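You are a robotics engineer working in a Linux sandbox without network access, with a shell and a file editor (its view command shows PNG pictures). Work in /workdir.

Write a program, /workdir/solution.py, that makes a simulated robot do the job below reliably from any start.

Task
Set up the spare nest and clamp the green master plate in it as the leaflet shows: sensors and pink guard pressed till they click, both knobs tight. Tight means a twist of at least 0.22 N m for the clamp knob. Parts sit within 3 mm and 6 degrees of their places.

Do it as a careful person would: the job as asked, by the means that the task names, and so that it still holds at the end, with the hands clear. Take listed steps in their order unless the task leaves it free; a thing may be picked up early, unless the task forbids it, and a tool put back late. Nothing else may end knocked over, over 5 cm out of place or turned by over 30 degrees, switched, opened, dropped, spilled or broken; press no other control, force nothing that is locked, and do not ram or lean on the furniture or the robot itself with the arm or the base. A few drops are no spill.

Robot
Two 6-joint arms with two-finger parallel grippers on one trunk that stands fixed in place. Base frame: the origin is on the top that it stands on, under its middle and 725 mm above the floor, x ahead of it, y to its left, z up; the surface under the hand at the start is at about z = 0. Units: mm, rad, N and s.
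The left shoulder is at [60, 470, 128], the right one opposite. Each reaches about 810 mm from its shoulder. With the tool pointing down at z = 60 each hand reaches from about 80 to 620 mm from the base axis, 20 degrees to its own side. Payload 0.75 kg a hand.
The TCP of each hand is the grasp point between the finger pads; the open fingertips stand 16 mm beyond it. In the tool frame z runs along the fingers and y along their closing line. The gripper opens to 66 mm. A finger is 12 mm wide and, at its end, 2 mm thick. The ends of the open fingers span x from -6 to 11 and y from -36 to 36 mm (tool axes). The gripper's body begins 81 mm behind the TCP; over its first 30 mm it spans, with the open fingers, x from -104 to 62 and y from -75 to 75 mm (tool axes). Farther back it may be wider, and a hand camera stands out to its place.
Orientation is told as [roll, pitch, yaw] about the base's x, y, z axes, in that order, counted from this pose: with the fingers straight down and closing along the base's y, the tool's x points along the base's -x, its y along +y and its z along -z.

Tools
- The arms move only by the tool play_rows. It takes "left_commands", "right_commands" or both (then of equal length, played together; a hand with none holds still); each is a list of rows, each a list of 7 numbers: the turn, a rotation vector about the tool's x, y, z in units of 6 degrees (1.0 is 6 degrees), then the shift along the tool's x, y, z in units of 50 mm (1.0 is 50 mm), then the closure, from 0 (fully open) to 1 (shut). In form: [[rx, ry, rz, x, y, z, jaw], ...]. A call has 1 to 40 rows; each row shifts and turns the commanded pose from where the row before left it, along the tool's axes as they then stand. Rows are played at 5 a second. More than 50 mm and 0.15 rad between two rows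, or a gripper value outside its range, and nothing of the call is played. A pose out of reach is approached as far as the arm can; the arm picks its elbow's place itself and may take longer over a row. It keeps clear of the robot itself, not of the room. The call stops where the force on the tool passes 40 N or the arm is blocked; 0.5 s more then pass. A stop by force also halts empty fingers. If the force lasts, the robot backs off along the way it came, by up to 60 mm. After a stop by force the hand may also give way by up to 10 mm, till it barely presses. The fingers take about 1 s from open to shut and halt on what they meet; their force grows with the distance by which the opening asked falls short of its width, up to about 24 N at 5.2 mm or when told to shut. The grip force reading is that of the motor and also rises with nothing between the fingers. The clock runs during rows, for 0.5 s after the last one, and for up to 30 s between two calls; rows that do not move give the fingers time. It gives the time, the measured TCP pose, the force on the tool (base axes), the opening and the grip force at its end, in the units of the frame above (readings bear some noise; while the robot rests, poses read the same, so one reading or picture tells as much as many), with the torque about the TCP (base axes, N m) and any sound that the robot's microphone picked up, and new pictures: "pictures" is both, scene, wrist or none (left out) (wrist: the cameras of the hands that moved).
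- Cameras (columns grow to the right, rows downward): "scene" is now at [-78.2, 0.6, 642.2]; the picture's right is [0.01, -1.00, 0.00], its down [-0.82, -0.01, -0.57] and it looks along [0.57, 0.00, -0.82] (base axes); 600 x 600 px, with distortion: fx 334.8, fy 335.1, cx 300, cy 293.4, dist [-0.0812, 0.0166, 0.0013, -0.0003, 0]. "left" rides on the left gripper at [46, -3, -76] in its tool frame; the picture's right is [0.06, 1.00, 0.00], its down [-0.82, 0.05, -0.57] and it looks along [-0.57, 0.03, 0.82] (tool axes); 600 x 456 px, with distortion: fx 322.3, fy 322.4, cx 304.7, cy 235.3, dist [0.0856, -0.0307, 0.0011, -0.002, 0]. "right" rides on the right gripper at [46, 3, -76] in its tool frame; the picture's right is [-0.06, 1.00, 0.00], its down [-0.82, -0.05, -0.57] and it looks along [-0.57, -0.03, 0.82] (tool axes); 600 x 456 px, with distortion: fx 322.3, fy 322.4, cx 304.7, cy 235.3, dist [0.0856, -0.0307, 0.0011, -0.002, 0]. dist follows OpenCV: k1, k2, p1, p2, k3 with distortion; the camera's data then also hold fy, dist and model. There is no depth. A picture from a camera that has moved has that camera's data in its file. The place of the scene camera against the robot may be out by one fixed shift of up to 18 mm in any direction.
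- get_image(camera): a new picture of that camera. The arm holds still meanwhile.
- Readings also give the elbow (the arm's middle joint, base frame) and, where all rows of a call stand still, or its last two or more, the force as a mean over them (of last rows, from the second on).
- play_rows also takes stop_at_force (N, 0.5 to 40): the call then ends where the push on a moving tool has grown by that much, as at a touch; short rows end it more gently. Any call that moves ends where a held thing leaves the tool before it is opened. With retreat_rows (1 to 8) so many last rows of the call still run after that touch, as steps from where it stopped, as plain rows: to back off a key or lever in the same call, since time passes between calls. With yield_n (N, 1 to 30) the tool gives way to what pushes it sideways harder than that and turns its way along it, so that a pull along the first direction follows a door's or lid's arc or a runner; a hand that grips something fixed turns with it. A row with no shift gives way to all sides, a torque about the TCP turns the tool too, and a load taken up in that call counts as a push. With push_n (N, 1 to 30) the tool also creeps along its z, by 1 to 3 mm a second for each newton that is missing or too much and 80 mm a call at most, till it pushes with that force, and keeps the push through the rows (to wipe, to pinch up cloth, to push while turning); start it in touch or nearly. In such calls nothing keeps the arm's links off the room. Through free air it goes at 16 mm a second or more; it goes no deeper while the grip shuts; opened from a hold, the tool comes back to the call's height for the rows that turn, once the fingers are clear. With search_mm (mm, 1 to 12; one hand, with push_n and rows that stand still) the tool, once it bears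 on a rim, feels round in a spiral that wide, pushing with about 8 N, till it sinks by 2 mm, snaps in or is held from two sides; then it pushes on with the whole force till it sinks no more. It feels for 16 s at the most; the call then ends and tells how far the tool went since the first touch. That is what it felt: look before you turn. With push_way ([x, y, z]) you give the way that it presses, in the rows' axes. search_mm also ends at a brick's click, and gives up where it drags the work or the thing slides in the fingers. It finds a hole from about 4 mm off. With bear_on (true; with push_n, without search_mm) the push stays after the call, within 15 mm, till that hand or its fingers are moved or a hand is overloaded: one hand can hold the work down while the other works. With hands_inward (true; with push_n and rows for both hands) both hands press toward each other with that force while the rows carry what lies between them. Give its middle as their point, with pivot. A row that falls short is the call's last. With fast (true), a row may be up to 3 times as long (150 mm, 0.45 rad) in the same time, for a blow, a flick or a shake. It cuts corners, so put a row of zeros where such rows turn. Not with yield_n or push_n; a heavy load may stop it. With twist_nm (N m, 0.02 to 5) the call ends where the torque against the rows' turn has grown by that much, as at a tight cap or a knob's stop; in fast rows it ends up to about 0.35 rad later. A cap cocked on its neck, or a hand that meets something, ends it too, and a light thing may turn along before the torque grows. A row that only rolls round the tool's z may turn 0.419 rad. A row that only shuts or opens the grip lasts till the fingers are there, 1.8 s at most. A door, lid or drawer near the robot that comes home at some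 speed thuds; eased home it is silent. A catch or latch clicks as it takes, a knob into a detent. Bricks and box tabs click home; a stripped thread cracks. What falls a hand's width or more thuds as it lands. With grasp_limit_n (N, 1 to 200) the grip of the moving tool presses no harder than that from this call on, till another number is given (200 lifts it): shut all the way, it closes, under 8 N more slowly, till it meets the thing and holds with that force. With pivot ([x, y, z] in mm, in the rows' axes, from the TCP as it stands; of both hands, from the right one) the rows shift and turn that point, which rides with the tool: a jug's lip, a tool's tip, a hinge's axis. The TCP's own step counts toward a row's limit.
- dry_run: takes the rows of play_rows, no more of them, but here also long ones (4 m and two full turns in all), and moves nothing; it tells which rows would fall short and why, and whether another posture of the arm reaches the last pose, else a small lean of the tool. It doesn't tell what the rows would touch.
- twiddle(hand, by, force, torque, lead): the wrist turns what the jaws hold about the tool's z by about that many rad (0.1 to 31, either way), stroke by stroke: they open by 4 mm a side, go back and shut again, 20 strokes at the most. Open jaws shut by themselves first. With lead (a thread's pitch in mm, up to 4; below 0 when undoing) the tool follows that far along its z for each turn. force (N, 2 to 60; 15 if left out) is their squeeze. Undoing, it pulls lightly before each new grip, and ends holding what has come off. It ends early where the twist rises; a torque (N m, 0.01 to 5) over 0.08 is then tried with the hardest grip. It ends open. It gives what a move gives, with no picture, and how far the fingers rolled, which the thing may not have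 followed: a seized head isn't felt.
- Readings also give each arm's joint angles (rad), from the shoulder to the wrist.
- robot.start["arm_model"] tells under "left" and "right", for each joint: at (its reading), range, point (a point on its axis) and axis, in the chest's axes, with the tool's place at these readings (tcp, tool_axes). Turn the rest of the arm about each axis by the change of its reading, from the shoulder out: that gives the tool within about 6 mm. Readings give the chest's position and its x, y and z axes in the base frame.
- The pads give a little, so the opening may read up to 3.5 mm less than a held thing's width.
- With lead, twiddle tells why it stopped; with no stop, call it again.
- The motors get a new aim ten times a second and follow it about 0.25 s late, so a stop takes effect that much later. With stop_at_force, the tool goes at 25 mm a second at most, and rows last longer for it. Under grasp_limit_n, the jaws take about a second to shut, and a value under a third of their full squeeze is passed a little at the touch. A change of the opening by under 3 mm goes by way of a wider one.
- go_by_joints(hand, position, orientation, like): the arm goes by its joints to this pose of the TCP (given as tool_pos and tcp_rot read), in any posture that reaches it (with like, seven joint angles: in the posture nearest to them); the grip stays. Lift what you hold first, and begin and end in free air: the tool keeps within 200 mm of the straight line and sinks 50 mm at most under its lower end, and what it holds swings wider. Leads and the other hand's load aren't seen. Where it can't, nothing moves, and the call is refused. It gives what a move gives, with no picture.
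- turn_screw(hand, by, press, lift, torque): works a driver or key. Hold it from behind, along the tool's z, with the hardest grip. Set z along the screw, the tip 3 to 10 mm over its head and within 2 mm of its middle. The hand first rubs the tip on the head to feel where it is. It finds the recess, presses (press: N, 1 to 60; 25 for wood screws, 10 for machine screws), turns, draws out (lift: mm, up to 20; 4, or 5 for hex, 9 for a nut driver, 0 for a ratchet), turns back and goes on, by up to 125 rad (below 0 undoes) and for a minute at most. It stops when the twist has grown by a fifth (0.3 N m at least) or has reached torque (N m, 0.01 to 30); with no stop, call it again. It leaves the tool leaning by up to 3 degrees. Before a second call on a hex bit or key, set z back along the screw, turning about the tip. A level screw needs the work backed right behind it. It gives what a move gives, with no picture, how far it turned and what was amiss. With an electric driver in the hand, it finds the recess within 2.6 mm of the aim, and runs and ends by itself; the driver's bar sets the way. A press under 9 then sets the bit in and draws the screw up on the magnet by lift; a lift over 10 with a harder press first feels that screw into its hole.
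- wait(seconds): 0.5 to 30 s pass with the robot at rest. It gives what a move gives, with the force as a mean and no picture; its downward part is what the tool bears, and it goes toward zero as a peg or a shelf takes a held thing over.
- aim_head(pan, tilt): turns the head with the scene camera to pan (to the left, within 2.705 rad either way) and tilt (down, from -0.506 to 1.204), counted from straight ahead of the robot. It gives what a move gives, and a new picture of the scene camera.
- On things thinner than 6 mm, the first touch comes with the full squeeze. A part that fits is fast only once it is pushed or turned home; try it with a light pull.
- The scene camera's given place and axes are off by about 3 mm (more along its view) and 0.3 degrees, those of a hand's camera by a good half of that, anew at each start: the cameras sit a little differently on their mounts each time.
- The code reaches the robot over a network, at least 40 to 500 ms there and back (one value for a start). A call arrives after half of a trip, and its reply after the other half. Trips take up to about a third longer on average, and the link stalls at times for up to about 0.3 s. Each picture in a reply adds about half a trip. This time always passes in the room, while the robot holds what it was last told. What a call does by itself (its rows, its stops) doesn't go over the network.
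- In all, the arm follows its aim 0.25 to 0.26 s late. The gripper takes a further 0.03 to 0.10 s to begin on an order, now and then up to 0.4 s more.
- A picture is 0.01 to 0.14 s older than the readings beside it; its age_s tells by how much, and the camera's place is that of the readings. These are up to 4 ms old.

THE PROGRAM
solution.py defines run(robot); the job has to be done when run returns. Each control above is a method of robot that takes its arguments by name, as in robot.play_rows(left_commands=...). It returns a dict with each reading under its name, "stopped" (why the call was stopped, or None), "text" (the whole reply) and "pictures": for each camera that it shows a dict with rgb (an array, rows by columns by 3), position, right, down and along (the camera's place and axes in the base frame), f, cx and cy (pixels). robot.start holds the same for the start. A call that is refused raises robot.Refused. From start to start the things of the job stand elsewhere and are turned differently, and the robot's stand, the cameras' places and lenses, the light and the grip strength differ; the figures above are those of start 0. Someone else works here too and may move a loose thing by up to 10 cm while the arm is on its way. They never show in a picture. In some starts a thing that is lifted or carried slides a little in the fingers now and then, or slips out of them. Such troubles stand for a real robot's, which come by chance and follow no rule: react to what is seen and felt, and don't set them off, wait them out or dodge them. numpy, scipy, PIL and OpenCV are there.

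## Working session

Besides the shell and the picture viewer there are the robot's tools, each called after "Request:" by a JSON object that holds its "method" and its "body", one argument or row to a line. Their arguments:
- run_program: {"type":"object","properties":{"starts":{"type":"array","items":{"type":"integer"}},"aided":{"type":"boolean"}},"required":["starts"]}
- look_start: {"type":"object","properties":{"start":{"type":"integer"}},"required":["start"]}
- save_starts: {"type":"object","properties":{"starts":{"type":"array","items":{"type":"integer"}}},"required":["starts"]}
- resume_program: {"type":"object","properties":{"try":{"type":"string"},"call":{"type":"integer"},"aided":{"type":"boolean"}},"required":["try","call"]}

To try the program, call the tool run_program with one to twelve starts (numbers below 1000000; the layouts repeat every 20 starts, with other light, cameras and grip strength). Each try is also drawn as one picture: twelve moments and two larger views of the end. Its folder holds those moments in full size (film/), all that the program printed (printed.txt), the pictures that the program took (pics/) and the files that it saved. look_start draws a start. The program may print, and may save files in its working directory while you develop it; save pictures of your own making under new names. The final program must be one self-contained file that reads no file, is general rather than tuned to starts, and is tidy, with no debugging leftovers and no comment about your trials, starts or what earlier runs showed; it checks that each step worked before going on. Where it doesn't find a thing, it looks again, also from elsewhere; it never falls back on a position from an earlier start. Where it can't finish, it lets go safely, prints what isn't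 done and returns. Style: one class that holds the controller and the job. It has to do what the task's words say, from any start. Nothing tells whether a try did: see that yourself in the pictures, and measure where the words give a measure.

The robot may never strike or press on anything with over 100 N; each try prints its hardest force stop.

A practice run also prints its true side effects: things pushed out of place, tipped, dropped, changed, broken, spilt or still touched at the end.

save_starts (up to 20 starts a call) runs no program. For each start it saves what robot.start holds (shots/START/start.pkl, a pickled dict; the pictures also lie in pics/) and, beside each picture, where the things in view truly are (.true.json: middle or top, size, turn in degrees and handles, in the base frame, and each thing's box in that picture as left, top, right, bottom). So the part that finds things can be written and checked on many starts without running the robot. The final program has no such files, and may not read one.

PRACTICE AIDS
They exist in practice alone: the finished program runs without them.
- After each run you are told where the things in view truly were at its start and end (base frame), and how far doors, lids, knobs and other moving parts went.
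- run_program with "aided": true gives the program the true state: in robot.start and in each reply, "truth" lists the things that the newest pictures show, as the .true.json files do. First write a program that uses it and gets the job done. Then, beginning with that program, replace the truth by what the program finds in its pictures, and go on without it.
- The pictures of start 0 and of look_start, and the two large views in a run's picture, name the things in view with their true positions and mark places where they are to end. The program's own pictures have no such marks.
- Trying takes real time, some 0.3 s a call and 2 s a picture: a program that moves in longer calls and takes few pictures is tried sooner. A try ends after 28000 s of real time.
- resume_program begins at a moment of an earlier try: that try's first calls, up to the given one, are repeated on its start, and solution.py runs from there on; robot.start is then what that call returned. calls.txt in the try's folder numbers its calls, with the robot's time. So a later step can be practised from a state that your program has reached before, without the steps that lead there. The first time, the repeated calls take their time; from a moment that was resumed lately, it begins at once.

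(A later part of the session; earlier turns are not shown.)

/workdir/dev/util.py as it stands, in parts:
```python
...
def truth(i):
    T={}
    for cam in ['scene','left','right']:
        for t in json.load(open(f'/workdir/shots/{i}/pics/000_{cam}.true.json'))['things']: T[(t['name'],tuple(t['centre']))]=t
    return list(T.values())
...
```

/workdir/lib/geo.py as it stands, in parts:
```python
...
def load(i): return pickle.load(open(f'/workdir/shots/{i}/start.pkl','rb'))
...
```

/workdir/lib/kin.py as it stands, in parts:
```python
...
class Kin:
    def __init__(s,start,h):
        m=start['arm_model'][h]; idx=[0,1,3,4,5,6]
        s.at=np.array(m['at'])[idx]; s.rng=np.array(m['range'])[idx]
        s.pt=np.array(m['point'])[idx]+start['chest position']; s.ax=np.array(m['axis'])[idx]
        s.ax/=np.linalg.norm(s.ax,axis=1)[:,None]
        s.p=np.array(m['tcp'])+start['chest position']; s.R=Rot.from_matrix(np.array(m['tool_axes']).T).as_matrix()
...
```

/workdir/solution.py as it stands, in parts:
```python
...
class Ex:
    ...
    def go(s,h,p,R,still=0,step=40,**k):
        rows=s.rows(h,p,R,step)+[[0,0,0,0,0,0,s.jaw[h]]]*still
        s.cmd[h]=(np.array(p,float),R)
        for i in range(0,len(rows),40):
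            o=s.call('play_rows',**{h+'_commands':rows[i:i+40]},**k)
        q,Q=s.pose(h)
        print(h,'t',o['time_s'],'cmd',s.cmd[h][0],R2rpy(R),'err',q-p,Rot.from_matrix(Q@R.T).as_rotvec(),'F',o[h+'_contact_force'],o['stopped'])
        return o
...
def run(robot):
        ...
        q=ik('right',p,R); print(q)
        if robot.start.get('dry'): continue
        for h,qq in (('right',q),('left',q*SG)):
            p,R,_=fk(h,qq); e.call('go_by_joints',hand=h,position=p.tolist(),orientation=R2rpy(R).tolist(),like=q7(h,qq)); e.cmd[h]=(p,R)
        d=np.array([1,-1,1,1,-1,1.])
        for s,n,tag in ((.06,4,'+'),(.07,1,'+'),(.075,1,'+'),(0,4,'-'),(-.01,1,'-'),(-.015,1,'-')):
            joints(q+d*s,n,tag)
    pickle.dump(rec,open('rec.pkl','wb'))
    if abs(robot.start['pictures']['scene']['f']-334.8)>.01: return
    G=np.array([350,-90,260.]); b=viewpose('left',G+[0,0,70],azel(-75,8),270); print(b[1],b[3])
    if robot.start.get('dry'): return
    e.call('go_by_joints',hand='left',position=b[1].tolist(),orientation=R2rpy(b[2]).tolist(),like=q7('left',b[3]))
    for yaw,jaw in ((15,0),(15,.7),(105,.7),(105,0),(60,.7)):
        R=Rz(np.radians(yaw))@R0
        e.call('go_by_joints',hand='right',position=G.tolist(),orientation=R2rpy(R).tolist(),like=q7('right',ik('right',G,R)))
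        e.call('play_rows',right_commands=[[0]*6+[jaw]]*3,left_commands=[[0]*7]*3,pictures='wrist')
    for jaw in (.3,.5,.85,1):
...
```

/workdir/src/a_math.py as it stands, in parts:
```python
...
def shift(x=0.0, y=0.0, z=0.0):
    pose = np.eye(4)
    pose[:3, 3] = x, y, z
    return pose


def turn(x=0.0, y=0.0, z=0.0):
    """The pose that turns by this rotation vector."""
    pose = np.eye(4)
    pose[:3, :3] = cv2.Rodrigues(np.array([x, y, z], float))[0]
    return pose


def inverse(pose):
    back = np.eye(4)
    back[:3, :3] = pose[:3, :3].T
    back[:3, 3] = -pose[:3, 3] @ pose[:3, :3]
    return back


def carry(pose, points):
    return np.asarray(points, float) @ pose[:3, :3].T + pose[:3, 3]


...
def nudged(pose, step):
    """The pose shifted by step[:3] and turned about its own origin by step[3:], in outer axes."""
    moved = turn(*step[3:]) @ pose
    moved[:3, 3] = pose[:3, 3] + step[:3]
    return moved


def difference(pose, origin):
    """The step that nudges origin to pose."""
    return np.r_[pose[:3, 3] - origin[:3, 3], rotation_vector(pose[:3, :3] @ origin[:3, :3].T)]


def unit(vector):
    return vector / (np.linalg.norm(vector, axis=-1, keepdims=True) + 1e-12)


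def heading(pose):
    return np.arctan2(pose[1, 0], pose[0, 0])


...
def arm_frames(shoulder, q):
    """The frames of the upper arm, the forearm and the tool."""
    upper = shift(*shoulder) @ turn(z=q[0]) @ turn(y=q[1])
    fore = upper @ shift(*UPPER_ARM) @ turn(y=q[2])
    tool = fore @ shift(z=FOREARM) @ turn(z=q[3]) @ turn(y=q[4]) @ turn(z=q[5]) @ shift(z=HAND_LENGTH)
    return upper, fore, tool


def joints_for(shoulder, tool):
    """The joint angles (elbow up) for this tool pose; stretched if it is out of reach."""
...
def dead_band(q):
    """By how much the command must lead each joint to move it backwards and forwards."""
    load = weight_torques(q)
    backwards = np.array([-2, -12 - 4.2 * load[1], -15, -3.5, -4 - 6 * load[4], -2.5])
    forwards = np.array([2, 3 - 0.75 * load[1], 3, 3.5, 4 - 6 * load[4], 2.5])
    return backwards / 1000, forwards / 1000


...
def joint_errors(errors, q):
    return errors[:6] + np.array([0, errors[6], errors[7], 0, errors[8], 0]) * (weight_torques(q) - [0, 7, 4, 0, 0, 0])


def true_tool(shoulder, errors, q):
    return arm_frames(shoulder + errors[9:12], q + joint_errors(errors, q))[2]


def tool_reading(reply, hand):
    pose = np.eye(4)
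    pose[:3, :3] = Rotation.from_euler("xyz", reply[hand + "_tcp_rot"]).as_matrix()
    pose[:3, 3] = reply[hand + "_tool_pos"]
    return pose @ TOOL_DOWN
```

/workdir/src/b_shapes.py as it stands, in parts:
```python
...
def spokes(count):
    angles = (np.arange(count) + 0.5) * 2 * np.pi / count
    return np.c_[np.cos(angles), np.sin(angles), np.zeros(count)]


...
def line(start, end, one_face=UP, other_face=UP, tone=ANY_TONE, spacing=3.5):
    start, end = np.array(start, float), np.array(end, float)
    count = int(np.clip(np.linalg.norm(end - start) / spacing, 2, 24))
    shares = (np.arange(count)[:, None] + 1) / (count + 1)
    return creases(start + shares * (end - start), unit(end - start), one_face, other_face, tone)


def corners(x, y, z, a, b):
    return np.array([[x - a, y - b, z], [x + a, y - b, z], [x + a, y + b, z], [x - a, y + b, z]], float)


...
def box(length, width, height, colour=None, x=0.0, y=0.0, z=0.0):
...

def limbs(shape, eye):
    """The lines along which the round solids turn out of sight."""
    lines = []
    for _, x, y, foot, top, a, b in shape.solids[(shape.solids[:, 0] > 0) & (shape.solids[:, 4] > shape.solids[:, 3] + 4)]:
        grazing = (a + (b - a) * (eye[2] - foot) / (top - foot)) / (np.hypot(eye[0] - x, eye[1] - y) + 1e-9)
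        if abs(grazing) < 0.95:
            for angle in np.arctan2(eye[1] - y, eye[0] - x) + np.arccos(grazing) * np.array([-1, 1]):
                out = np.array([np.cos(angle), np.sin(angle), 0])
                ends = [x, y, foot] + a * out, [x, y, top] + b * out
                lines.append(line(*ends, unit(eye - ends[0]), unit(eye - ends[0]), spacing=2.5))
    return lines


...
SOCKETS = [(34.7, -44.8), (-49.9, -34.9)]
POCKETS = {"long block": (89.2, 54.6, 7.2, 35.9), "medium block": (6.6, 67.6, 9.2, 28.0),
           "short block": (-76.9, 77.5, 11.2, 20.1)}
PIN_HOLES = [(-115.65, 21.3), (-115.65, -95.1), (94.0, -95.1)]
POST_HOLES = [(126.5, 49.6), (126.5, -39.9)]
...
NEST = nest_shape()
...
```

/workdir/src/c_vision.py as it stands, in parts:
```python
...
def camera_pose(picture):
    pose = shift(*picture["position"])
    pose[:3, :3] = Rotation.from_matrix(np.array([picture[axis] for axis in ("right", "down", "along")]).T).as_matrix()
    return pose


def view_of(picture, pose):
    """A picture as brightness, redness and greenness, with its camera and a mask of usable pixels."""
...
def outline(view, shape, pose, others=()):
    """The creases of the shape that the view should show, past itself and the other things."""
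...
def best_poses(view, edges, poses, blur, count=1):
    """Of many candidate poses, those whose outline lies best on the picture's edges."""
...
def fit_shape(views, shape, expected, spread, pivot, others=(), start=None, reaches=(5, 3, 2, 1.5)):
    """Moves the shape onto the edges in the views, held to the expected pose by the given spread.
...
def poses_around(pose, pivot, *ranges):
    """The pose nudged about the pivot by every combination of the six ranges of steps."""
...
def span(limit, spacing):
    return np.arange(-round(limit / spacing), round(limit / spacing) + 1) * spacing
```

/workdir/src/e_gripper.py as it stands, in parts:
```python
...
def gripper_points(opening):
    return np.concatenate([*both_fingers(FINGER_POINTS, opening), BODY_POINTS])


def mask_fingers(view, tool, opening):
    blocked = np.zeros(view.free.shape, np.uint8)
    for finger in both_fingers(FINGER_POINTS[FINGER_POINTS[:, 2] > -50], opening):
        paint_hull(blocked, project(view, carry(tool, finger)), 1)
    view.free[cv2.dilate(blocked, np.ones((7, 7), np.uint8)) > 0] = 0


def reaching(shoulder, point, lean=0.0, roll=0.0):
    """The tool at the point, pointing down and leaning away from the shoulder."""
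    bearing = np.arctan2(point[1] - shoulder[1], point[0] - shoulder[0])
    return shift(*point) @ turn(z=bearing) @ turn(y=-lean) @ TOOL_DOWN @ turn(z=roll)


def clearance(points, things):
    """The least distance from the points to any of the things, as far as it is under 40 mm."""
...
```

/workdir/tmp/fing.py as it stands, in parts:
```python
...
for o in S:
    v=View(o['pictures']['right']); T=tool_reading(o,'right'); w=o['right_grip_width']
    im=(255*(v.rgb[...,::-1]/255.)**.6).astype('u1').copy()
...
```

```bash
cd /workdir && cat > src/m_job.py <<'E'
class Setback(Exception):
    pass


class NestJob:
    """Drives both arms through the leaflet's steps."""

    def __init__(self, robot):
        self.robot = robot
        self.arms = {hand: self.new_arm(hand) for hand in HANDS}
        self.take_readings(robot.start)
        for arm in self.arms.values():
            arm.aim = arm.q + np.mean(dead_band(arm.q), 0)
        self.nest = None
        self.scene_pose = None
        self.furniture = []
        self.parts = []

    def new_arm(self, hand):
        start = self.robot.start
        shoulder = np.add(start["chest position"], start["arm_model"][hand]["point"][1])
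        mount = inverse(tool_reading(start, hand)) @ camera_pose(start["pictures"][hand])
        return SimpleNamespace(shoulder=shoulder, mount=mount, errors=np.zeros(18), sightings=[], jaw=0.0, held=None)

    # ------------------------------------------------------------------------ readings

    def take_readings(self, reply):
        for hand, arm in self.arms.items():
            arm.q = joints_for(arm.shoulder, tool_reading(reply, hand))
            arm.opening = reply[hand + "_grip_width"]
            arm.force = np.array(reply[hand + "_contact_force"])

    def tool(self, hand, q=None):
        """Where the tool truly is at these joint readings (by default the present ones)."""
        arm = self.arms[hand]
        return true_tool(arm.shoulder, arm.errors, arm.q if q is None else q)

    def joints(self, hand, tool):
        """The joint readings at which the tool is truly at this pose."""
        arm = self.arms[hand]
        q = joints_for(arm.shoulder + arm.errors[9:12], tool)
        return q - joint_errors(arm.errors, q)

    def reaches(self, hand, tool, margin=0.0):
        q = self.joints(hand, tool)
        return bool(((q > JOINT_LOW + margin) & (q < JOINT_HIGH - margin)).all())

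    def look(self, hand):
        arm = self.arms[hand]
        tool = self.tool(hand)
        view = view_of(self.robot.get_image(camera=hand)["pictures"][hand], tool @ nudged(arm.mount, arm.errors[12:]))
        mask_fingers(view, tool, arm.opening)
        return view

    def things(self, *but):
        """All that stands in the room, as far as it is known."""
        standing = [part for part in self.parts if not any(part is arm.held for arm in self.arms.values())]
        return [thing for thing in self.furniture + standing if not any(thing is other for other in but)]

    # ------------------------------------------------------------------------ moving

    def play(self, hand, aims, rest=1, **options):
        """Commands these joint aims, one a row, and then holds still for some rows."""
        arm = self.arms[hand]
        rows, pose = [], arm_frames(arm.shoulder, arm.aim)[2]
        for aim in aims:
            target = arm_frames(arm.shoulder, aim)[2]
            step = difference(target, pose)
            count = int(max(np.linalg.norm(step[:3]) / 48, np.linalg.norm(step[3:]) / 0.145)) + 1
            for _ in range(count):
                turning, shifting = (step[3:] / count) @ pose[:3, :3], (step[:3] / count) @ pose[:3, :3]
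                rows.append([*map(float, turning / np.radians(6)), *map(float, shifting / 50), arm.jaw])
                pose = nudged(pose, step / count)
            arm.aim = aim
        rows += [[0.0] * 6 + [arm.jaw]] * rest
        for first in range(0, len(rows), 40):
            reply = self.robot.play_rows(**{hand + "_commands": rows[first:first + 40]}, **options)
            self.take_readings(reply)
            if reply["stopped"]:
                arm.aim = arm.q + np.mean(dead_band(arm.q), 0)
                break
        return reply

    def leading(self, hand, route):
        """Aims that lead each joint through the route by as much as its friction holds it back."""
        arm = self.arms[hand]
        aims, q, lead = [], arm.q, arm.aim - arm.q
        for target in route:
            backwards, forwards = dead_band(target)
            lead = np.where(target > q + 1e-4, forwards, np.where(target < q - 1e-4, backwards, np.clip(lead, backwards, forwards)))
            aims.append(target + lead)
            q = target
        return aims

    def follow(self, hand, route):
        """Moves through free air along these joint readings."""
        arm = self.arms[hand]
        reply = self.play(hand, self.leading(hand, route))
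        if reply["stopped"]:
            raise Setback(f"the {hand} arm was stopped: {reply['stopped']}")
        arm.aim = arm.q + np.clip(arm.aim - arm.q, *dead_band(arm.q))

    def paced(self, hand, corners, pace):
        """Joint readings along a polyline, pace mm a row at most, easing in and out."""
        dense = np.concatenate([np.linspace(a, b, 8, endpoint=False) for a, b in zip(corners, corners[1:])] + [corners[-1:]])
        tools = [self.tool(hand, q) for q in dense]
        steps = np.array([difference(b, a) for a, b in zip(tools, tools[1:])])
        lengths = np.maximum(np.linalg.norm(steps[:, :3], axis=1), 300 * np.linalg.norm(steps[:, 3:], axis=1))
        along = np.r_[0, np.cumsum(lengths + 1e-9)]
        count = int(along[-1] / pace) + 3
        speeds = np.minimum(np.minimum(np.arange(count), np.arange(count)[::-1]) + 0.5, 2.5)
        return np.array([np.interp(np.cumsum(speeds) / speeds.sum() * along[-1], along, joint) for joint in dense.T]).T

    def straight(self, hand, goal):
        """Joint readings along the straight line from the tool to the goal."""
        start = self.tool(hand)
        step = difference(goal, start)
        shares = np.linspace(0, 1, int(np.linalg.norm(step[:3]) / 12) + 2)[1:]
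        return [self.arms[hand].q] + [np.clip(self.joints(hand, nudged(start, share * step)), JOINT_LOW - 0.12, JOINT_HIGH + 0.06)
                                      for share in shares]

    def glide(self, hand, goal, pace=14):
        self.follow(hand, self.paced(hand, self.straight(hand, goal), pace))

    def swept_points(self, hand):
        arm = self.arms[hand]
        points = gripper_points(arm.opening)
        return np.r_[points, carry(arm.grip, surface_points(arm.held.shape))] if arm.held else points

    def raised(self, hand, q, lift):
        """The joint readings with the tool higher, and drawn in as far as the reach demands."""
        tool = shift(z=lift) @ self.tool(hand, q)
        wrist = tool[:3, 3] - HAND_LENGTH * tool[:3, 2] - self.arms[hand].shoulder
        excess = max(np.hypot(*wrist[:2]) - np.sqrt(max(588 ** 2 - wrist[2] ** 2, 0)), 0)
        return np.clip(self.joints(hand, shift(*-excess * unit(wrist[:2])) @ tool), JOINT_LOW, JOINT_HIGH) if lift else q

    def travel(self, hand, goal, pace=38):
        """Goes to the goal by the lowest route that keeps well clear of everything."""
        ends = self.arms[hand].q, np.clip(self.joints(hand, goal), JOINT_LOW - 0.1, JOINT_HIGH + 0.05)
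        points, things = self.swept_points(hand), self.things()

        def room(q):
            return clearance(carry(self.tool(hand, q), points), things)

        wanted = min(22, room(ends[0]) - 3, room(ends[1]) - 3)
        routes = []
        for lifts in sorted(((a, b) for a in (0, 40, 90, 160) for b in (0, 40, 90, 160)), key=sum):
            tops = [self.raised(hand, q, lift) for q, lift in zip(ends, lifts)]
            route = self.paced(hand, [ends[0], *tops, ends[1]], pace)
            across = self.paced(hand, tops, 18)
            margin = min(min(map(room, route)) - wanted, min(map(room, across)) - max(wanted, min(22, len(across) * 2.5)))
            routes.append((margin, route))
            if margin >= 0:
                break
        self.follow(hand, max(routes, key=lambda option: option[0])[1])

    def settle(self, hand, goal, point, tolerance=0.35):
        """Brings a point of the tool exactly over its goal, the last bit with the light joints."""
        arm = self.arms[hand]
        light = [0, 3, 4, 5]
        weights = np.array([1, 1, 0, 25, 25, 100])

        def miss(q):
            return difference(goal @ shift(*point), self.tool(hand, q) @ shift(*point))

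        for _ in range(5):
            error = miss(arm.q)
            if abs(error[2]) > 1.8 or np.hypot(*error[:2]) > 4:
                self.glide(hand, goal)
            elif np.hypot(*error[:2]) > tolerance or abs(error[5]) > 0.008:
                slopes = np.array([error - miss(arm.q + 1e-3 * np.eye(6)[joint]) for joint in light]).T / 1e-3
                change = np.zeros(6)
                change[light] = np.linalg.lstsq(slopes * weights[:, None], error * weights * [1, 1, 0, 0, 0, 1], rcond=None)[0]
                self.follow(hand, [arm.q + change * 0.3, arm.q + change])
            else:
                break

    def set_opening(self, hand, opening, **options):
        self.arms[hand].jaw = float(np.clip(1 - opening / FULL_OPENING, 0, 1))
        return self.play(hand, [], **options)

    def park(self, hand):
        shoulder = self.arms[hand].shoulder
        goal = reaching(shoulder, shoulder + [250, 0, 190], lean=0.1)
        if np.abs(self.joints(hand, goal) - self.arms[hand].q).max() > 0.15:
            self.travel(hand, goal)

    # ------------------------------------------------------------------------ calibration

    def find_nest(self):
        """Finds the nest in the scene picture, and levels that camera on it."""
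        picture = self.robot.get_image(camera="scene")["pictures"]["scene"]
        view = view_of(picture, camera_pose(picture))
        pose = shift(400, 0, 0)
        edges = outline(view, NEST, pose)
        pose = best_poses(view, edges, poses_around(pose, pose[:3, 3], span(88, 8), span(144, 8), 0, 0, 0, span(0.3, 0.06)), 3)[0]
        pose = best_poses(view, edges, poses_around(pose, pose[:3, 3], span(10, 2), span(6, 2), span(16, 8), 0, 0, span(0.04, 0.02)), 1.2)[0]
        fit = fit_shape([view], NEST, pose @ shift(z=-pose[2, 3]), [30, 30, 12, 0.006, 0.006, 0.1], pose[:3, 3], start=pose, reaches=(3, 2, 1.5, 1.5))
        level = shift(*fit.pose[:2, 3]) @ turn(z=heading(fit.pose))
        self.scene_pose = level @ inverse(fit.pose) @ view.pose
        self.nest = SimpleNamespace(kind="nest", shape=NEST, pose=level)
        self.furniture = [self.nest, SimpleNamespace(kind="bench", shape=box(2000, 2000, 50, z=-50), pose=np.eye(4))]

    def sight_nest(self, hand, doubt):
        """Measures the hand camera's pose on the nest; doubt is the angle by which it may be out."""
        view = self.look(hand)
        eye, things = view.pose[:3, 3], self.things(self.nest)
        edges = outline(view, NEST, self.nest.pose, things)
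        turns = [span(doubt, doubt / 7)] * 3
        starts = best_poses(view, edges, poses_around(self.nest.pose, self.tool(hand)[:3, 3], 0, 0, 0, *turns), 1 + 22 * doubt, 4)
        reaches = [reach for reach in (16, 10, 6) if reach < 3 + 100 * doubt] + [4, 3, 2, 1.5]
        fit = max((fit_shape([view], NEST, self.nest.pose, [30] * 3 + [0.15] * 3, eye, things, start, reaches) for start in starts),
                  key=lambda trial: trial.count)
        self.note('sight', hand, view, fit)
        if fit.share < 0.55 or fit.count < 80:
            return False
        arm = self.arms[hand]
        arm.sightings.append((arm.q, self.nest.pose @ inverse(fit.pose) @ view.pose))
        self.fit_errors(arm)
        return True

    @staticmethod
    def fit_errors(arm):
        to_tool = inverse(arm.mount)

        def misses(scaled):
            errors = scaled * ERROR_SPREAD
            seat = nudged(arm.mount, errors[12:]) @ to_tool
            steps = [difference(true_tool(arm.shoulder, errors, q) @ seat, camera @ to_tool) for q, camera in arm.sightings]
            return np.r_[np.ravel(steps / np.array([0.6] * 3 + [0.003] * 3)), scaled]

        arm.errors = least_squares(misses, arm.errors / ERROR_SPREAD, loss="soft_l1", f_scale=2.5).x * ERROR_SPREAD

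    def calibrate(self, hand):
        arm = self.arms[hand]
        toward = unit((self.nest.pose[:3, 3] - arm.shoulder) * [1, 1, 0])
        inward = np.sign(arm.shoulder[1])
        for back, aside, height, lean, roll in CALIBRATION_VIEWS:
            point = self.nest.pose[:3, 3] - back * toward + aside * inward * np.cross(UP, toward) + height * UP
            goal = reaching(arm.shoulder, point, lean, roll * inward)
            if self.reaches(hand, goal):
                self.travel(hand, goal)
                self.sight_nest(hand, (0.15, 0.06, 0.03)[min(len(arm.sightings), 2)])
        if len(arm.sightings) < 3:
            raise Setback(f"the {hand} camera did not recognise the nest")
        self.park(hand)

    def note(self, *args):
        pass


E
cat > src/l_const.py <<'E'
# Views of the nest: how far short of its middle and aside of it, height, lean and roll.
CALIBRATION_VIEWS = [(150, 0, 220, 0.05, 0.0), (70, 0, 165, 0.3, 0.0), (130, 70, 150, 0.0, 0.9),
                     (130, -70, 150, 0.0, -0.9), (40, 0, 160, 0.25, 2.3), (160, 0, 135, -0.15, 0.0)]


E
python - <<'E'
s=open('/workdir/src/b_shapes.py').read()
s=s.replace('''def limbs(shape, eye):''','''def surface_points(shape):
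    sides = [line.reshape(-1, 5, 3) for eye in 1000 * spokes(3) for line in limbs(shape, eye)]
    return np.r_[shape.hull, np.concatenate([shape.creases, *sides])[::2, 0]]


def limbs(shape, eye):''').replace('line.reshape(-1, 5, 3) for eye in 1000 * spokes(3) for line in','side for eye in 1000 * spokes(3) for side in')
open('/workdir/src/b_shapes.py','w').write(s)
E
cat > dev/rec.py <<'E'


import pickle as _pickle, time as _time, traceback as _tb
np.set_printoptions(precision=2, suppress=True, linewidth=220)
class _Rec:
    def __init__(s, robot):
        s._r = robot; s.start = robot.start; s.Refused = robot.Refused; s.n = 0; s.last = robot.start
        s._f = open('calls.pkl', 'wb'); s._put('start', {}, robot.start)
    def _put(s, name, k, o):
        if isinstance(o, dict):
            o = dict(o); o['pictures'] = {c: {**p, 'rgb': cv2.imencode('.png', np.asarray(p['rgb']))[1] if name == 'start' else None} for c, p in (o.get('pictures') or {}).items()}
        _pickle.dump((name, k, o), s._f); s._f.flush()
    def __getattr__(s, name):
        def call(**k):
            s.n += 1
            try: o = getattr(s._r, name)(**k)
            except s.Refused as e:
                s._put(name, k, str(e)); raise
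            s._put(name, k, o); s.last = {**s.last, **o}; return o
        return call
_run = run
def run(robot):
    _run(robot if getattr(robot, 'replay', 0) else _Rec(robot))
E
cat > mk.sh <<'E'
#!/bin/sh
# usage: mk.sh [exp file]  -> dev build with recorder
cd /workdir; cat src/[a-z]_*.py $1 dev/rec.py > solution.py; python -m py_compile solution.py
E
cat >> dev/util.py <<'E'
def calls(d):
    f=open(d+'/calls.pkl','rb'); L=[]
    while True:
        try: L.append(pickle.load(f))
        except Exception: return L
class Done(BaseException): pass
class Replay:
    replay=1
    class Refused(Exception): pass
    def __init__(s,d,upto=10**9,strict=True):
        s.d=d; s.L=calls(d); s.n=0; s.start=s.L[0][2]; s.upto=upto; s.last=s.start; s.strict=strict
        for p in s.start['pictures'].values(): p['rgb']=cv2.imdecode(p['rgb'],1)
    def __getattr__(s,name):
        def call(**k):
            s.n+=1
            if s.n>=len(s.L) or s.n>s.upto: raise Done()
            n,a,o=s.L[s.n]
            if n!=name: print('diverged at',s.n,n,name); raise Done()
            if isinstance(o,str): raise s.Refused(o)
            for c,p in o['pictures'].items(): p['rgb']=cv2.imread(f'{s.d}/pics/{s.n:03d}_{c}.png')[...,::-1]
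            s.last={**s.last,**o}
            return o
        return call
class Fake:
    """ideal arms, start pictures only: for catching errors before a run"""
    replay=1
    class Refused(Exception): pass
    def __init__(s,i):
        s.start=start(i); s.n=0; s.T={h:tool_reading(s.start,h) for h in HANDS}; s.o=dict(s.start); s.last=s.start; s.rows=0
        s.start['truth']=truth(i)
    def get_image(s,camera): s.n+=1; return {'pictures':{camera:s.start['pictures'][camera]},'truth':s.start['truth']}
    def play_rows(s,**k):
        s.n+=1
        for h in HANDS:
            for r in k.get(h+'_commands',[]):
                s.rows+=1; s.T[h]=s.T[h]@shift(*np.array(r[3:6])*50)@turn(*np.array(r[:3])*np.radians(6)); s.o[h+'_grip_width']=66*(1-r[6])
            sh=np.array([60,470 if h=='left' else -470,128.]); q=joints_for(sh,s.T[h]); T=arm_frames(sh,q-np.mean(dead_band(q),0))[2]
            s.o[h+'_tool_pos']=T[:3,3].tolist(); s.o[h+'_tcp_rot']=Rotation.from_matrix((T@TOOL_DOWN)[:3,:3]).as_euler('xyz').tolist()
        return dict(s.o)
E
cat > exp/e5.py <<'E'
class Exp(NestJob):
    def note(self, what, hand, view, fit):
        print(self.robot.n, what, hand, round(fit.share, 2), fit.count, (fit.pose[:3,3]-self.nest.pose[:3,3]), np.degrees(fit.step[3:]))
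def run(robot):
    j = Exp(robot); rng = np.random.default_rng(1)
    j.furniture = [SimpleNamespace(shape=box(2000,2000,100), pose=np.eye(4))]
    for h in HANDS: j.park(h)
    j.find_nest()
    for h in HANDS:
        j.calibrate(h); print(h, np.degrees(j.arms[h].errors[:6]), j.arms[h].errors[6:9]*1000, j.arms[h].errors[9:15])
    for h, spots in (('right', SOCKETS+PIN_HOLES+POST_HOLES[1:]), ('left', [p[:2] for p in POCKETS.values()]+POST_HOLES+PIN_HOLES[:1])):
        a = j.arms[h]
        for x, y in spots:
            p = carry(j.nest.pose, [x, y, 125.])
            for lean in np.arange(0, .9, .1):
                g = reaching(a.shoulder, p, lean)
                if j.reaches(h, shift(z=15)@g, .1): break
            pt = np.array([0, 0, 35.]); out = [h, round(lean, 1)]
            for k, goal in enumerate((g, shift(z=-35)@g)):
                if k == 0: j.travel(h, shift(z=15)@goal)
                j.glide(h, goal); e0 = carry(goal, pt)-carry(j.tool(h), pt); n0 = robot.n
                j.settle(h, goal, pt); e1 = carry(goal, pt)-carry(j.tool(h), pt)
                v = j.look(h); f = fit_shape([v], NEST, j.nest.pose, [3]*3+[.01]*3, carry(j.nest.pose, [x, y, 15.]), reaches=(10,6,4,3,2,1.5))
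                out += ['|', e0, robot.n-n0-1, e1, 'vis', f.step[:3], round(f.share,2), f.count]
            print(*out)
            j.glide(h, g)
        j.park(h)
E
cat > dev/dry.py <<'E'
exec(open('/workdir/dev/util.py').read()); exec(open(sys.argv[1]).read())
r=Fake(int(sys.argv[2]) if len(sys.argv)>2 else 0)
if 'Exp' in globals(): Exp.sight_nest=lambda s,h,d: s.arms[h].sightings.append(0)
t0=time.time(); run(r); print('calls',r.n,'rows',r.rows,'cpu',time.time()-t0)
E
python dev/dry.py exp/e5.py | cut -c1-200
```

```text
right [0. 0. 0. 0. 0. 0.] [0. 0. 0.] [0. 0. 0. 0. 0. 0.]
left [0. 0. 0. 0. 0. 0.] [0. 0. 0.] [0. 0. 0. 0. 0. 0.]
right 0.3 | [ 0.46  0.6  -8.48] 5 [ 0.48  0.47 16.44] vis [-2.27  3.66  3.04] 0.04 7 | [ 0.31  0.27 -8.46] 5 [ 0.98  1.08 16.45] vis [1.38 0.14 0.59] 0.07 11
right 0.1 | [ 0.39  0.66 -7.85] 5 [ 0.43  0.54 14.71] vis [ 1.    1.35 -1.38] 0.03 13 | [ 0.27  0.33 -7.83] 5 [ 0.82  1.18 14.71] vis [ 2.23 -1.18  0.17] 0.03 8
right 0.2 | [ 0.31  0.76 -8.54] 5 [ 0.34  0.59 15.01] vis [-2.53 -1.54  1.18] 0.06 22 | [ 0.23  0.38 -8.52] 5 [ 0.63  1.27 15.03] vis [ 0.35  0.15 -1.76] 0.06 21
right 0.0 | [ 2.89  2.1  15.96] 5 [ -1.09  -1.34 -10.52] vis [-2.45  0.04  0.08] 0.07 40 | [ 3.54  3.15 15.93] 5 [ -3.01  -1.22 -10.49] vis [ 1.15 -0.15 -0.43] 0.05 23
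right 0.3 | [ 1.53 -0.78 -8.77] 5 [-1.25  2.19 16.51] vis [0.07 0.63 0.33] 0.03 3 | [ 1.27 -1.02 -8.74] 5 [-0.64  2.69 16.51] vis [-0.46 -1.52 -2.35] 0.11 13
right 0.6 | [ -0.34   1.24 -10.27] 5 [ 0.61  0.16 18.88] vis [-0.38  2.83  2.37] 0.06 5 | [ -0.64   0.98 -10.26] 5 [ 1.25  0.69 18.91] vis [-0.13  0.    2.53] 0.06 4
left 0.1 | [ 0.58 -0.64 -7.63] 5 [ 1.91  0.53 15.84] vis [-1.78 -2.91  3.  ] 0.07 12 | [ 0.4  -0.41 -7.57] 5 [ 2.5   0.01 15.81] vis [ 0.38  1.18 -2.31] 0.03 3
left 0.0 | [ 2.5  -2.31 17.67] 5 [ -2.33  -0.48 -10.89] vis [ 1.27  0.17 -1.61] 0.03 13 | [ 3.54 -3.15 17.64] 5 [ -2.84   0.2  -10.87] vis [0.66 0.85 0.73] 0.05 15
left 0.0 | [ 2.32 -2.73 14.46] 5 [-2.38  0.22 -8.92] vis [ 0.59 -0.04  3.88] 0.03 18 | [ 3.18 -3.61 14.42] 5 [-2.77  0.89 -8.89] vis [ 0.7  -0.31 -3.87] 0.02 9
left 0.3 | [ 1.86  0.8  -8.16] 5 [-0.68 -2.31 16.76] vis [-0.75  1.44 -4.02] 0.13 9 | [ 1.63  1.03 -8.14] 5 [ 0.02 -2.75 16.77] vis [-0.35  0.21 -0.19] 0.1 5
left 0.6 | [ 0.11 -1.4  -9.58] 5 [ 0.95 -0.15 18.88] vis [-0.34 -0.65 -0.07] 0.15 11 | [-0.14 -1.12 -9.59] 5 [ 1.66 -0.65 18.93] vis [ 1.67  0.57 -1.65] 0.1 5
left 0.0 | [ 1.88 -2.95 15.33] 5 [-2.36  0.43 -9.98] vis [ 1.58 -2.97 -2.54] 0.02 9 | [ 2.61 -3.95 15.29] 5 [-2.68  1.19 -9.96] vis [ 0.4   2.98 -3.07] 0.02 8
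calls 211 rows 1107 cpu 10.111499547958374
```

```bash
cd /workdir && python - <<'E'
s=open('src/m_job.py').read()
s=s.replace('''class Setback(Exception):
    pass


''','').replace('Setback','RuntimeError')
open('src/m_job.py','w').write(s)
E
./mk.sh exp/e5.py
```

```text
(no output)
```

Request:
{"method": "run_program", "body": {
  "starts": [0,3]
}}

```text
start 0: the program crashed; ended at 95 s after 37 calls; force stops 0; side effects: none; picture: runs/008_start0/film.png
truly, at the start (base frame, mm): nest pin middle [276.0, -388.0, 29.0], turned 64.0 degrees; nest pin middle [235.0, -103.0, 29.0], turned 138.0 degrees; nest pin middle [329.0, -303.0, 29.0], turned 164.0 degrees; guide post middle [533.0, -311.0, 41.0], turned -90.0 degrees; guide post middle [533.0, -369.0, 41.0], turned -90.0 degrees; long rest block middle [322.0, -223.0, 25.0], turned 94.0 degrees; medium rest block middle [286.0, -473.0, 25.0], turned 49.0 degrees; short rest block middle [619.0, -430.0, 25.0], turned -171.0 degrees; clamp pillar middle [183.0, -129.0, 22.0], turned 99.0 degrees; clamp finger middle [92.0, -129.0, 5.0], turned -132.0 degrees; brass collar middle [505.0, -500.0, 5.0], turned -103.0 degrees; clamp pillar middle [191.0, 154.0, 22.0], turned 174.0 degrees; clamp finger middle [119.0, -275.0, 5.0], turned 72.0 degrees; brass collar middle [667.0, -221.0, 5.0], turned 161.0 degrees; green master plate middle [366.0, 380.0, 48.0], turned -90.0 degrees; orange sensor middle [326.0, -403.0, 23.0], turned -132.0 degrees
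truly, at the end (base frame, mm): nest pin middle [276.0, -388.0, 29.0], turned 64.0 degrees; nest pin middle [235.0, -103.0, 29.0], turned 138.0 degrees; nest pin middle [329.0, -303.0, 29.0], turned 164.0 degrees; guide post middle [533.0, -311.0, 41.0], turned -90.0 degrees; long rest block middle [322.0, -223.0, 25.0], turned 94.0 degrees; medium rest block middle [286.0, -473.0, 25.0], turned 49.0 degrees; short rest block middle [619.0, -430.0, 25.0], turned -171.0 degrees; clamp pillar middle [183.0, -129.0, 22.0], turned 99.0 degrees; clamp finger middle [92.0, -129.0, 5.0], turned -132.0 degrees; brass collar middle [505.0, -500.0, 5.0], turned -103.0 degrees; clamp pillar middle [191.0, 154.0, 22.0], turned 174.0 degrees; clamp finger middle [119.0, -275.0, 5.0], turned 72.0 degrees; green master plate middle [366.0, 380.0, 48.0], turned -90.0 degrees; orange sensor middle [326.0, -403.0, 23.0], turned -132.0 degrees; orange sensor middle [392.0, -332.0, 23.0], turned 104.0 degrees; clamp knob middle [146.0, -7.0, 14.0], turned -102.0 degrees
<function Robot.__getattr__.<locals>.call at 0x7f8f2a1c7c40> sight right 0.87 444 [  4.26 -11.17  -7.32] [-4.38 -3.42  1.3 ]
<function Robot.__getattr__.<locals>.call at 0x7f8f2a1c7c40> sight right 0.91 396 [ 0.62 -1.24 -0.04] [-0.15  0.19  0.17]
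<function Robot.__getattr__.<locals>.call at 0x7f8f2a1c7c40> sight right 0.88 593 [ 0.49 -1.54  0.58] [-0.07  0.04  0.01]
<function Robot.__getattr__.<locals>.call at 0x7f8f2a1c7c40> sight right 0.84 335 [ 0.64 -0.82 -0.4 ] [0.02 0.03 0.12]
<function Robot.__getattr__.<locals>.call at 0x7f8f2a1c7c40> sight right 0.9 314 [ 0.43 -0.58 -1.04] [-0.01  0.08  0.23]
<function Robot.__getattr__.<locals>.call at 0x7f8f2a1c7c40> sight right 0.95 354 [ 0.55 -0.31 -0.57] [ 0.06  0.01 -0.1 ]
right [-1.44  0.03 -0.72  5.19 -0.98  0.51] [-0.27  0.08 -0.59] [  5.77 -10.64  -2.56  -0.14  -1.48  -0.5 ]
<function Robot.__getattr__.<locals>.call at 0x7f8f2a1c7c40> sight left 0.86 569 [-13.26  10.81  -4.38] [ 2.   -0.75 -2.83]
<function Robot.__getattr__.<locals>.call at 0x7f8f2a1c7c40> sight left 0.83 382 [1.59 1.53 0.38] [0.09 0.07 0.01]
<function Robot.__getattr__.<locals>.call at 0x7f8f2a1c7c40> sight left 0.87 620 [1.11 0.99 0.05] [ 0.17 -0.06  0.01]
<function Robot.__getattr__.<locals>.call at 0x7f8f2a1c7c40> sight left 0.87 397 [-1.29  0.87 -1.03] [ 0.    0.11 -0.13]
<function Robot.__getattr__.<locals>.call at 0x7f8f2a1c7c40> sight left 0.88 266 [ 1.22  1.   -0.71] [ 0.13 -0.08  0.06]
<function Robot.__getattr__.<locals>.call at 0x7f8f2a1c7c40> sight left 0.96 406 [ 0.13  0.57 -0.52] [-0.11  0.07  0.06]
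left [ 0.32 -0.03 -0.46 -1.63 -0.58 -2.51] [-0.22  0.62  1.06] [10.12 -2.48 -2.09 -0.5  -0.05 -0.73]
Traceback (most recent call last):
  File "solution.py", line 819, in run
    _run(robot if getattr(robot, 'replay', 0) else _Rec(robot))
    ~~~~^^^^^^^^^^^^^^^^^^^^^^^^^^^^^^^^^^^^^^^^^^^^^^^^^^^^^^^
  File "solution.py", line 793, in run
    out += ['|', e0, robot.n-n0-1, e1, 'vis', f.step[:3], round(f.share,2), f.count]
                     ~~~~~~~^~~
TypeError: unsupported operand type(s) for -: 'function' and 'function'

start 3: the program crashed; ended at 92 s after 36 calls; force stops 0; side effects: none; picture: runs/008_start3/film.png
truly, at the start (base frame, mm): nest pin middle [355.0, -260.0, 29.0], turned -97.0 degrees; nest pin middle [158.0, -124.0, 29.0], turned -54.0 degrees; nest pin middle [380.0, -407.0, 29.0], turned -102.0 degrees; guide post middle [533.0, -311.0, 41.0], turned -90.0 degrees; guide post middle [533.0, -369.0, 41.0], turned -90.0 degrees; long rest block middle [337.0, -182.0, 25.0], turned 95.0 degrees; medium rest block middle [556.0, -434.0, 25.0], turned -155.0 degrees; short rest block middle [190.0, -411.0, 25.0], turned 132.0 degrees; clamp pillar middle [358.0, -336.0, 22.0], turned -151.0 degrees; clamp finger middle [188.0, -185.0, 5.0], turned -26.0 degrees; brass collar middle [159.0, -291.0, 5.0], turned 15.0 degrees; clamp pillar middle [110.0, -40.0, 22.0], turned 173.0 degrees; clamp finger middle [201.0, 40.0, 5.0], turned 55.0 degrees; brass collar middle [384.0, -476.0, 5.0], turned 52.0 degrees; green master plate middle [366.0, 380.0, 48.0], turned -90.0 degrees; orange sensor middle [386.0, -178.0, 23.0], turned -77.0 degrees
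truly, at the end (base frame, mm): nest pin middle [355.0, -260.0, 29.0], turned -97.0 degrees; nest pin middle [158.0, -124.0, 29.0], turned -54.0 degrees; nest pin middle [380.0, -407.0, 29.0], turned -102.0 degrees; guide post middle [533.0, -311.0, 41.0], turned -90.0 degrees; guide post middle [533.0, -369.0, 41.0], turned -90.0 degrees; long rest block middle [337.0, -182.0, 25.0], turned 95.0 degrees; short rest block middle [190.0, -411.0, 25.0], turned 132.0 degrees; clamp pillar middle [358.0, -336.0, 22.0], turned -151.0 degrees; clamp finger middle [188.0, -185.0, 5.0], turned -26.0 degrees; brass collar middle [159.0, -291.0, 5.0], turned 15.0 degrees; clamp pillar middle [110.0, -40.0, 22.0], turned 173.0 degrees; clamp finger middle [201.0, 40.0, 5.0], turned 55.0 degrees; brass collar middle [384.0, -476.0, 5.0], turned 52.0 degrees; green master plate middle [366.0, 380.0, 48.0], turned -90.0 degrees; orange sensor middle [386.0, -178.0, 23.0], turned -77.0 degrees; orange sensor middle [594.0, -195.0, 23.0], turned -72.0 degrees
<function Robot.__getattr__.<locals>.call at 0x7f2e03403c40> sight right 0.92 559 [-15.5  -15.82  -2.5 ] [-2.18  0.32  2.1 ]
<function Robot.__getattr__.<locals>.call at 0x7f2e03403c40> sight right 0.9 384 [ 0.91 -1.09  0.2 ] [ 0.14 -0.1   0.15]
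<function Robot.__getattr__.<locals>.call at 0x7f2e03403c40> sight right 0.89 608 [ 0.11 -0.22  0.07] [0.05 0.03 0.02]
<function Robot.__getattr__.<locals>.call at 0x7f2e03403c40> sight right 0.89 365 [-0.05 -0.46 -0.29] [-0.04 -0.02  0.04]
<function Robot.__getattr__.<locals>.call at 0x7f2e03403c40> sight right 0.88 317 [-0.89 -0.37 -0.6 ] [0.08 0.3  0.09]
<function Robot.__getattr__.<locals>.call at 0x7f2e03403c40> sight right 0.95 335 [-0.17  0.25 -0.26] [0.14 0.08 0.07]
right [-0.11 -0.27 -0.19  0.62 -1.5   2.2 ] [-0.03  0.28 -0.27] [ 7.51  5.71 -5.45 -0.11 -0.48  0.16]
<function Robot.__getattr__.<locals>.call at 0x7f2ded96bc40> sight left 0.88 587 [-28.67   5.52  -4.8 ] [0.58 3.75 0.36]
<function Robot.__getattr__.<locals>.call at 0x7f2ded96bc40> sight left 0.84 404 [1.41 0.57 0.38] [-0.1  -0.04 -0.03]
<function Robot.__getattr__.<locals>.call at 0x7f2ded96bc40> sight left 0.84 612 [1.06 2.07 0.11] [-0.02 -0.05 -0.08]
<function Robot.__getattr__.<locals>.call at 0x7f2ded96bc40> sight left 0.87 416 [-0.19 -1.41  1.15] [-0.06 -0.07 -0.14]
<function Robot.__getattr__.<locals>.call at 0x7f2ded96bc40> sight left 0.88 255 [ 1.41 -0.61 -0.17] [0.04 0.36 0.01]
<function Robot.__getattr__.<locals>.call at 0x7f2ded96bc40> sight left 0.97 425 [ 0.28 -0.4  -0.05] [-0.2  -0.06 -0.11]
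left [-0.83  0.09 -0.39  2.62 -2.48 -0.65] [-0.02  0.23 -1.  ] [ 2.64  3.73 -4.31 -2.94  1.31 -0.39]
Traceback (most recent call last):
  File "solution.py", line 819, in run
    _run(robot if getattr(robot, 'replay', 0) else _Rec(robot))
    ~~~~^^^^^^^^^^^^^^^^^^^^^^^^^^^^^^^^^^^^^^^^^^^^^^^^^^^^^^^
  File "solution.py", line 793, in run
    out += ['|', e0, robot.n-n0-1, e1, 'vis', f.step[:3], round(f.share,2), f.count]
                     ~~~~~~~^~~
TypeError: unsupported operand type(s) for -: 'function' and 'function'
```

```bash
cd /workdir && sed -i "s/_run(robot if getattr(robot, 'replay', 0) else _Rec(robot))/_run(robot if 'replay' in vars(type(robot)) else _Rec(robot))/" dev/rec.py && sed -i 's/        print(self.robot.n, what.*/        pass/' exp/e5.py && ./mk.sh exp/e5.py
```

```text
(no output)
```

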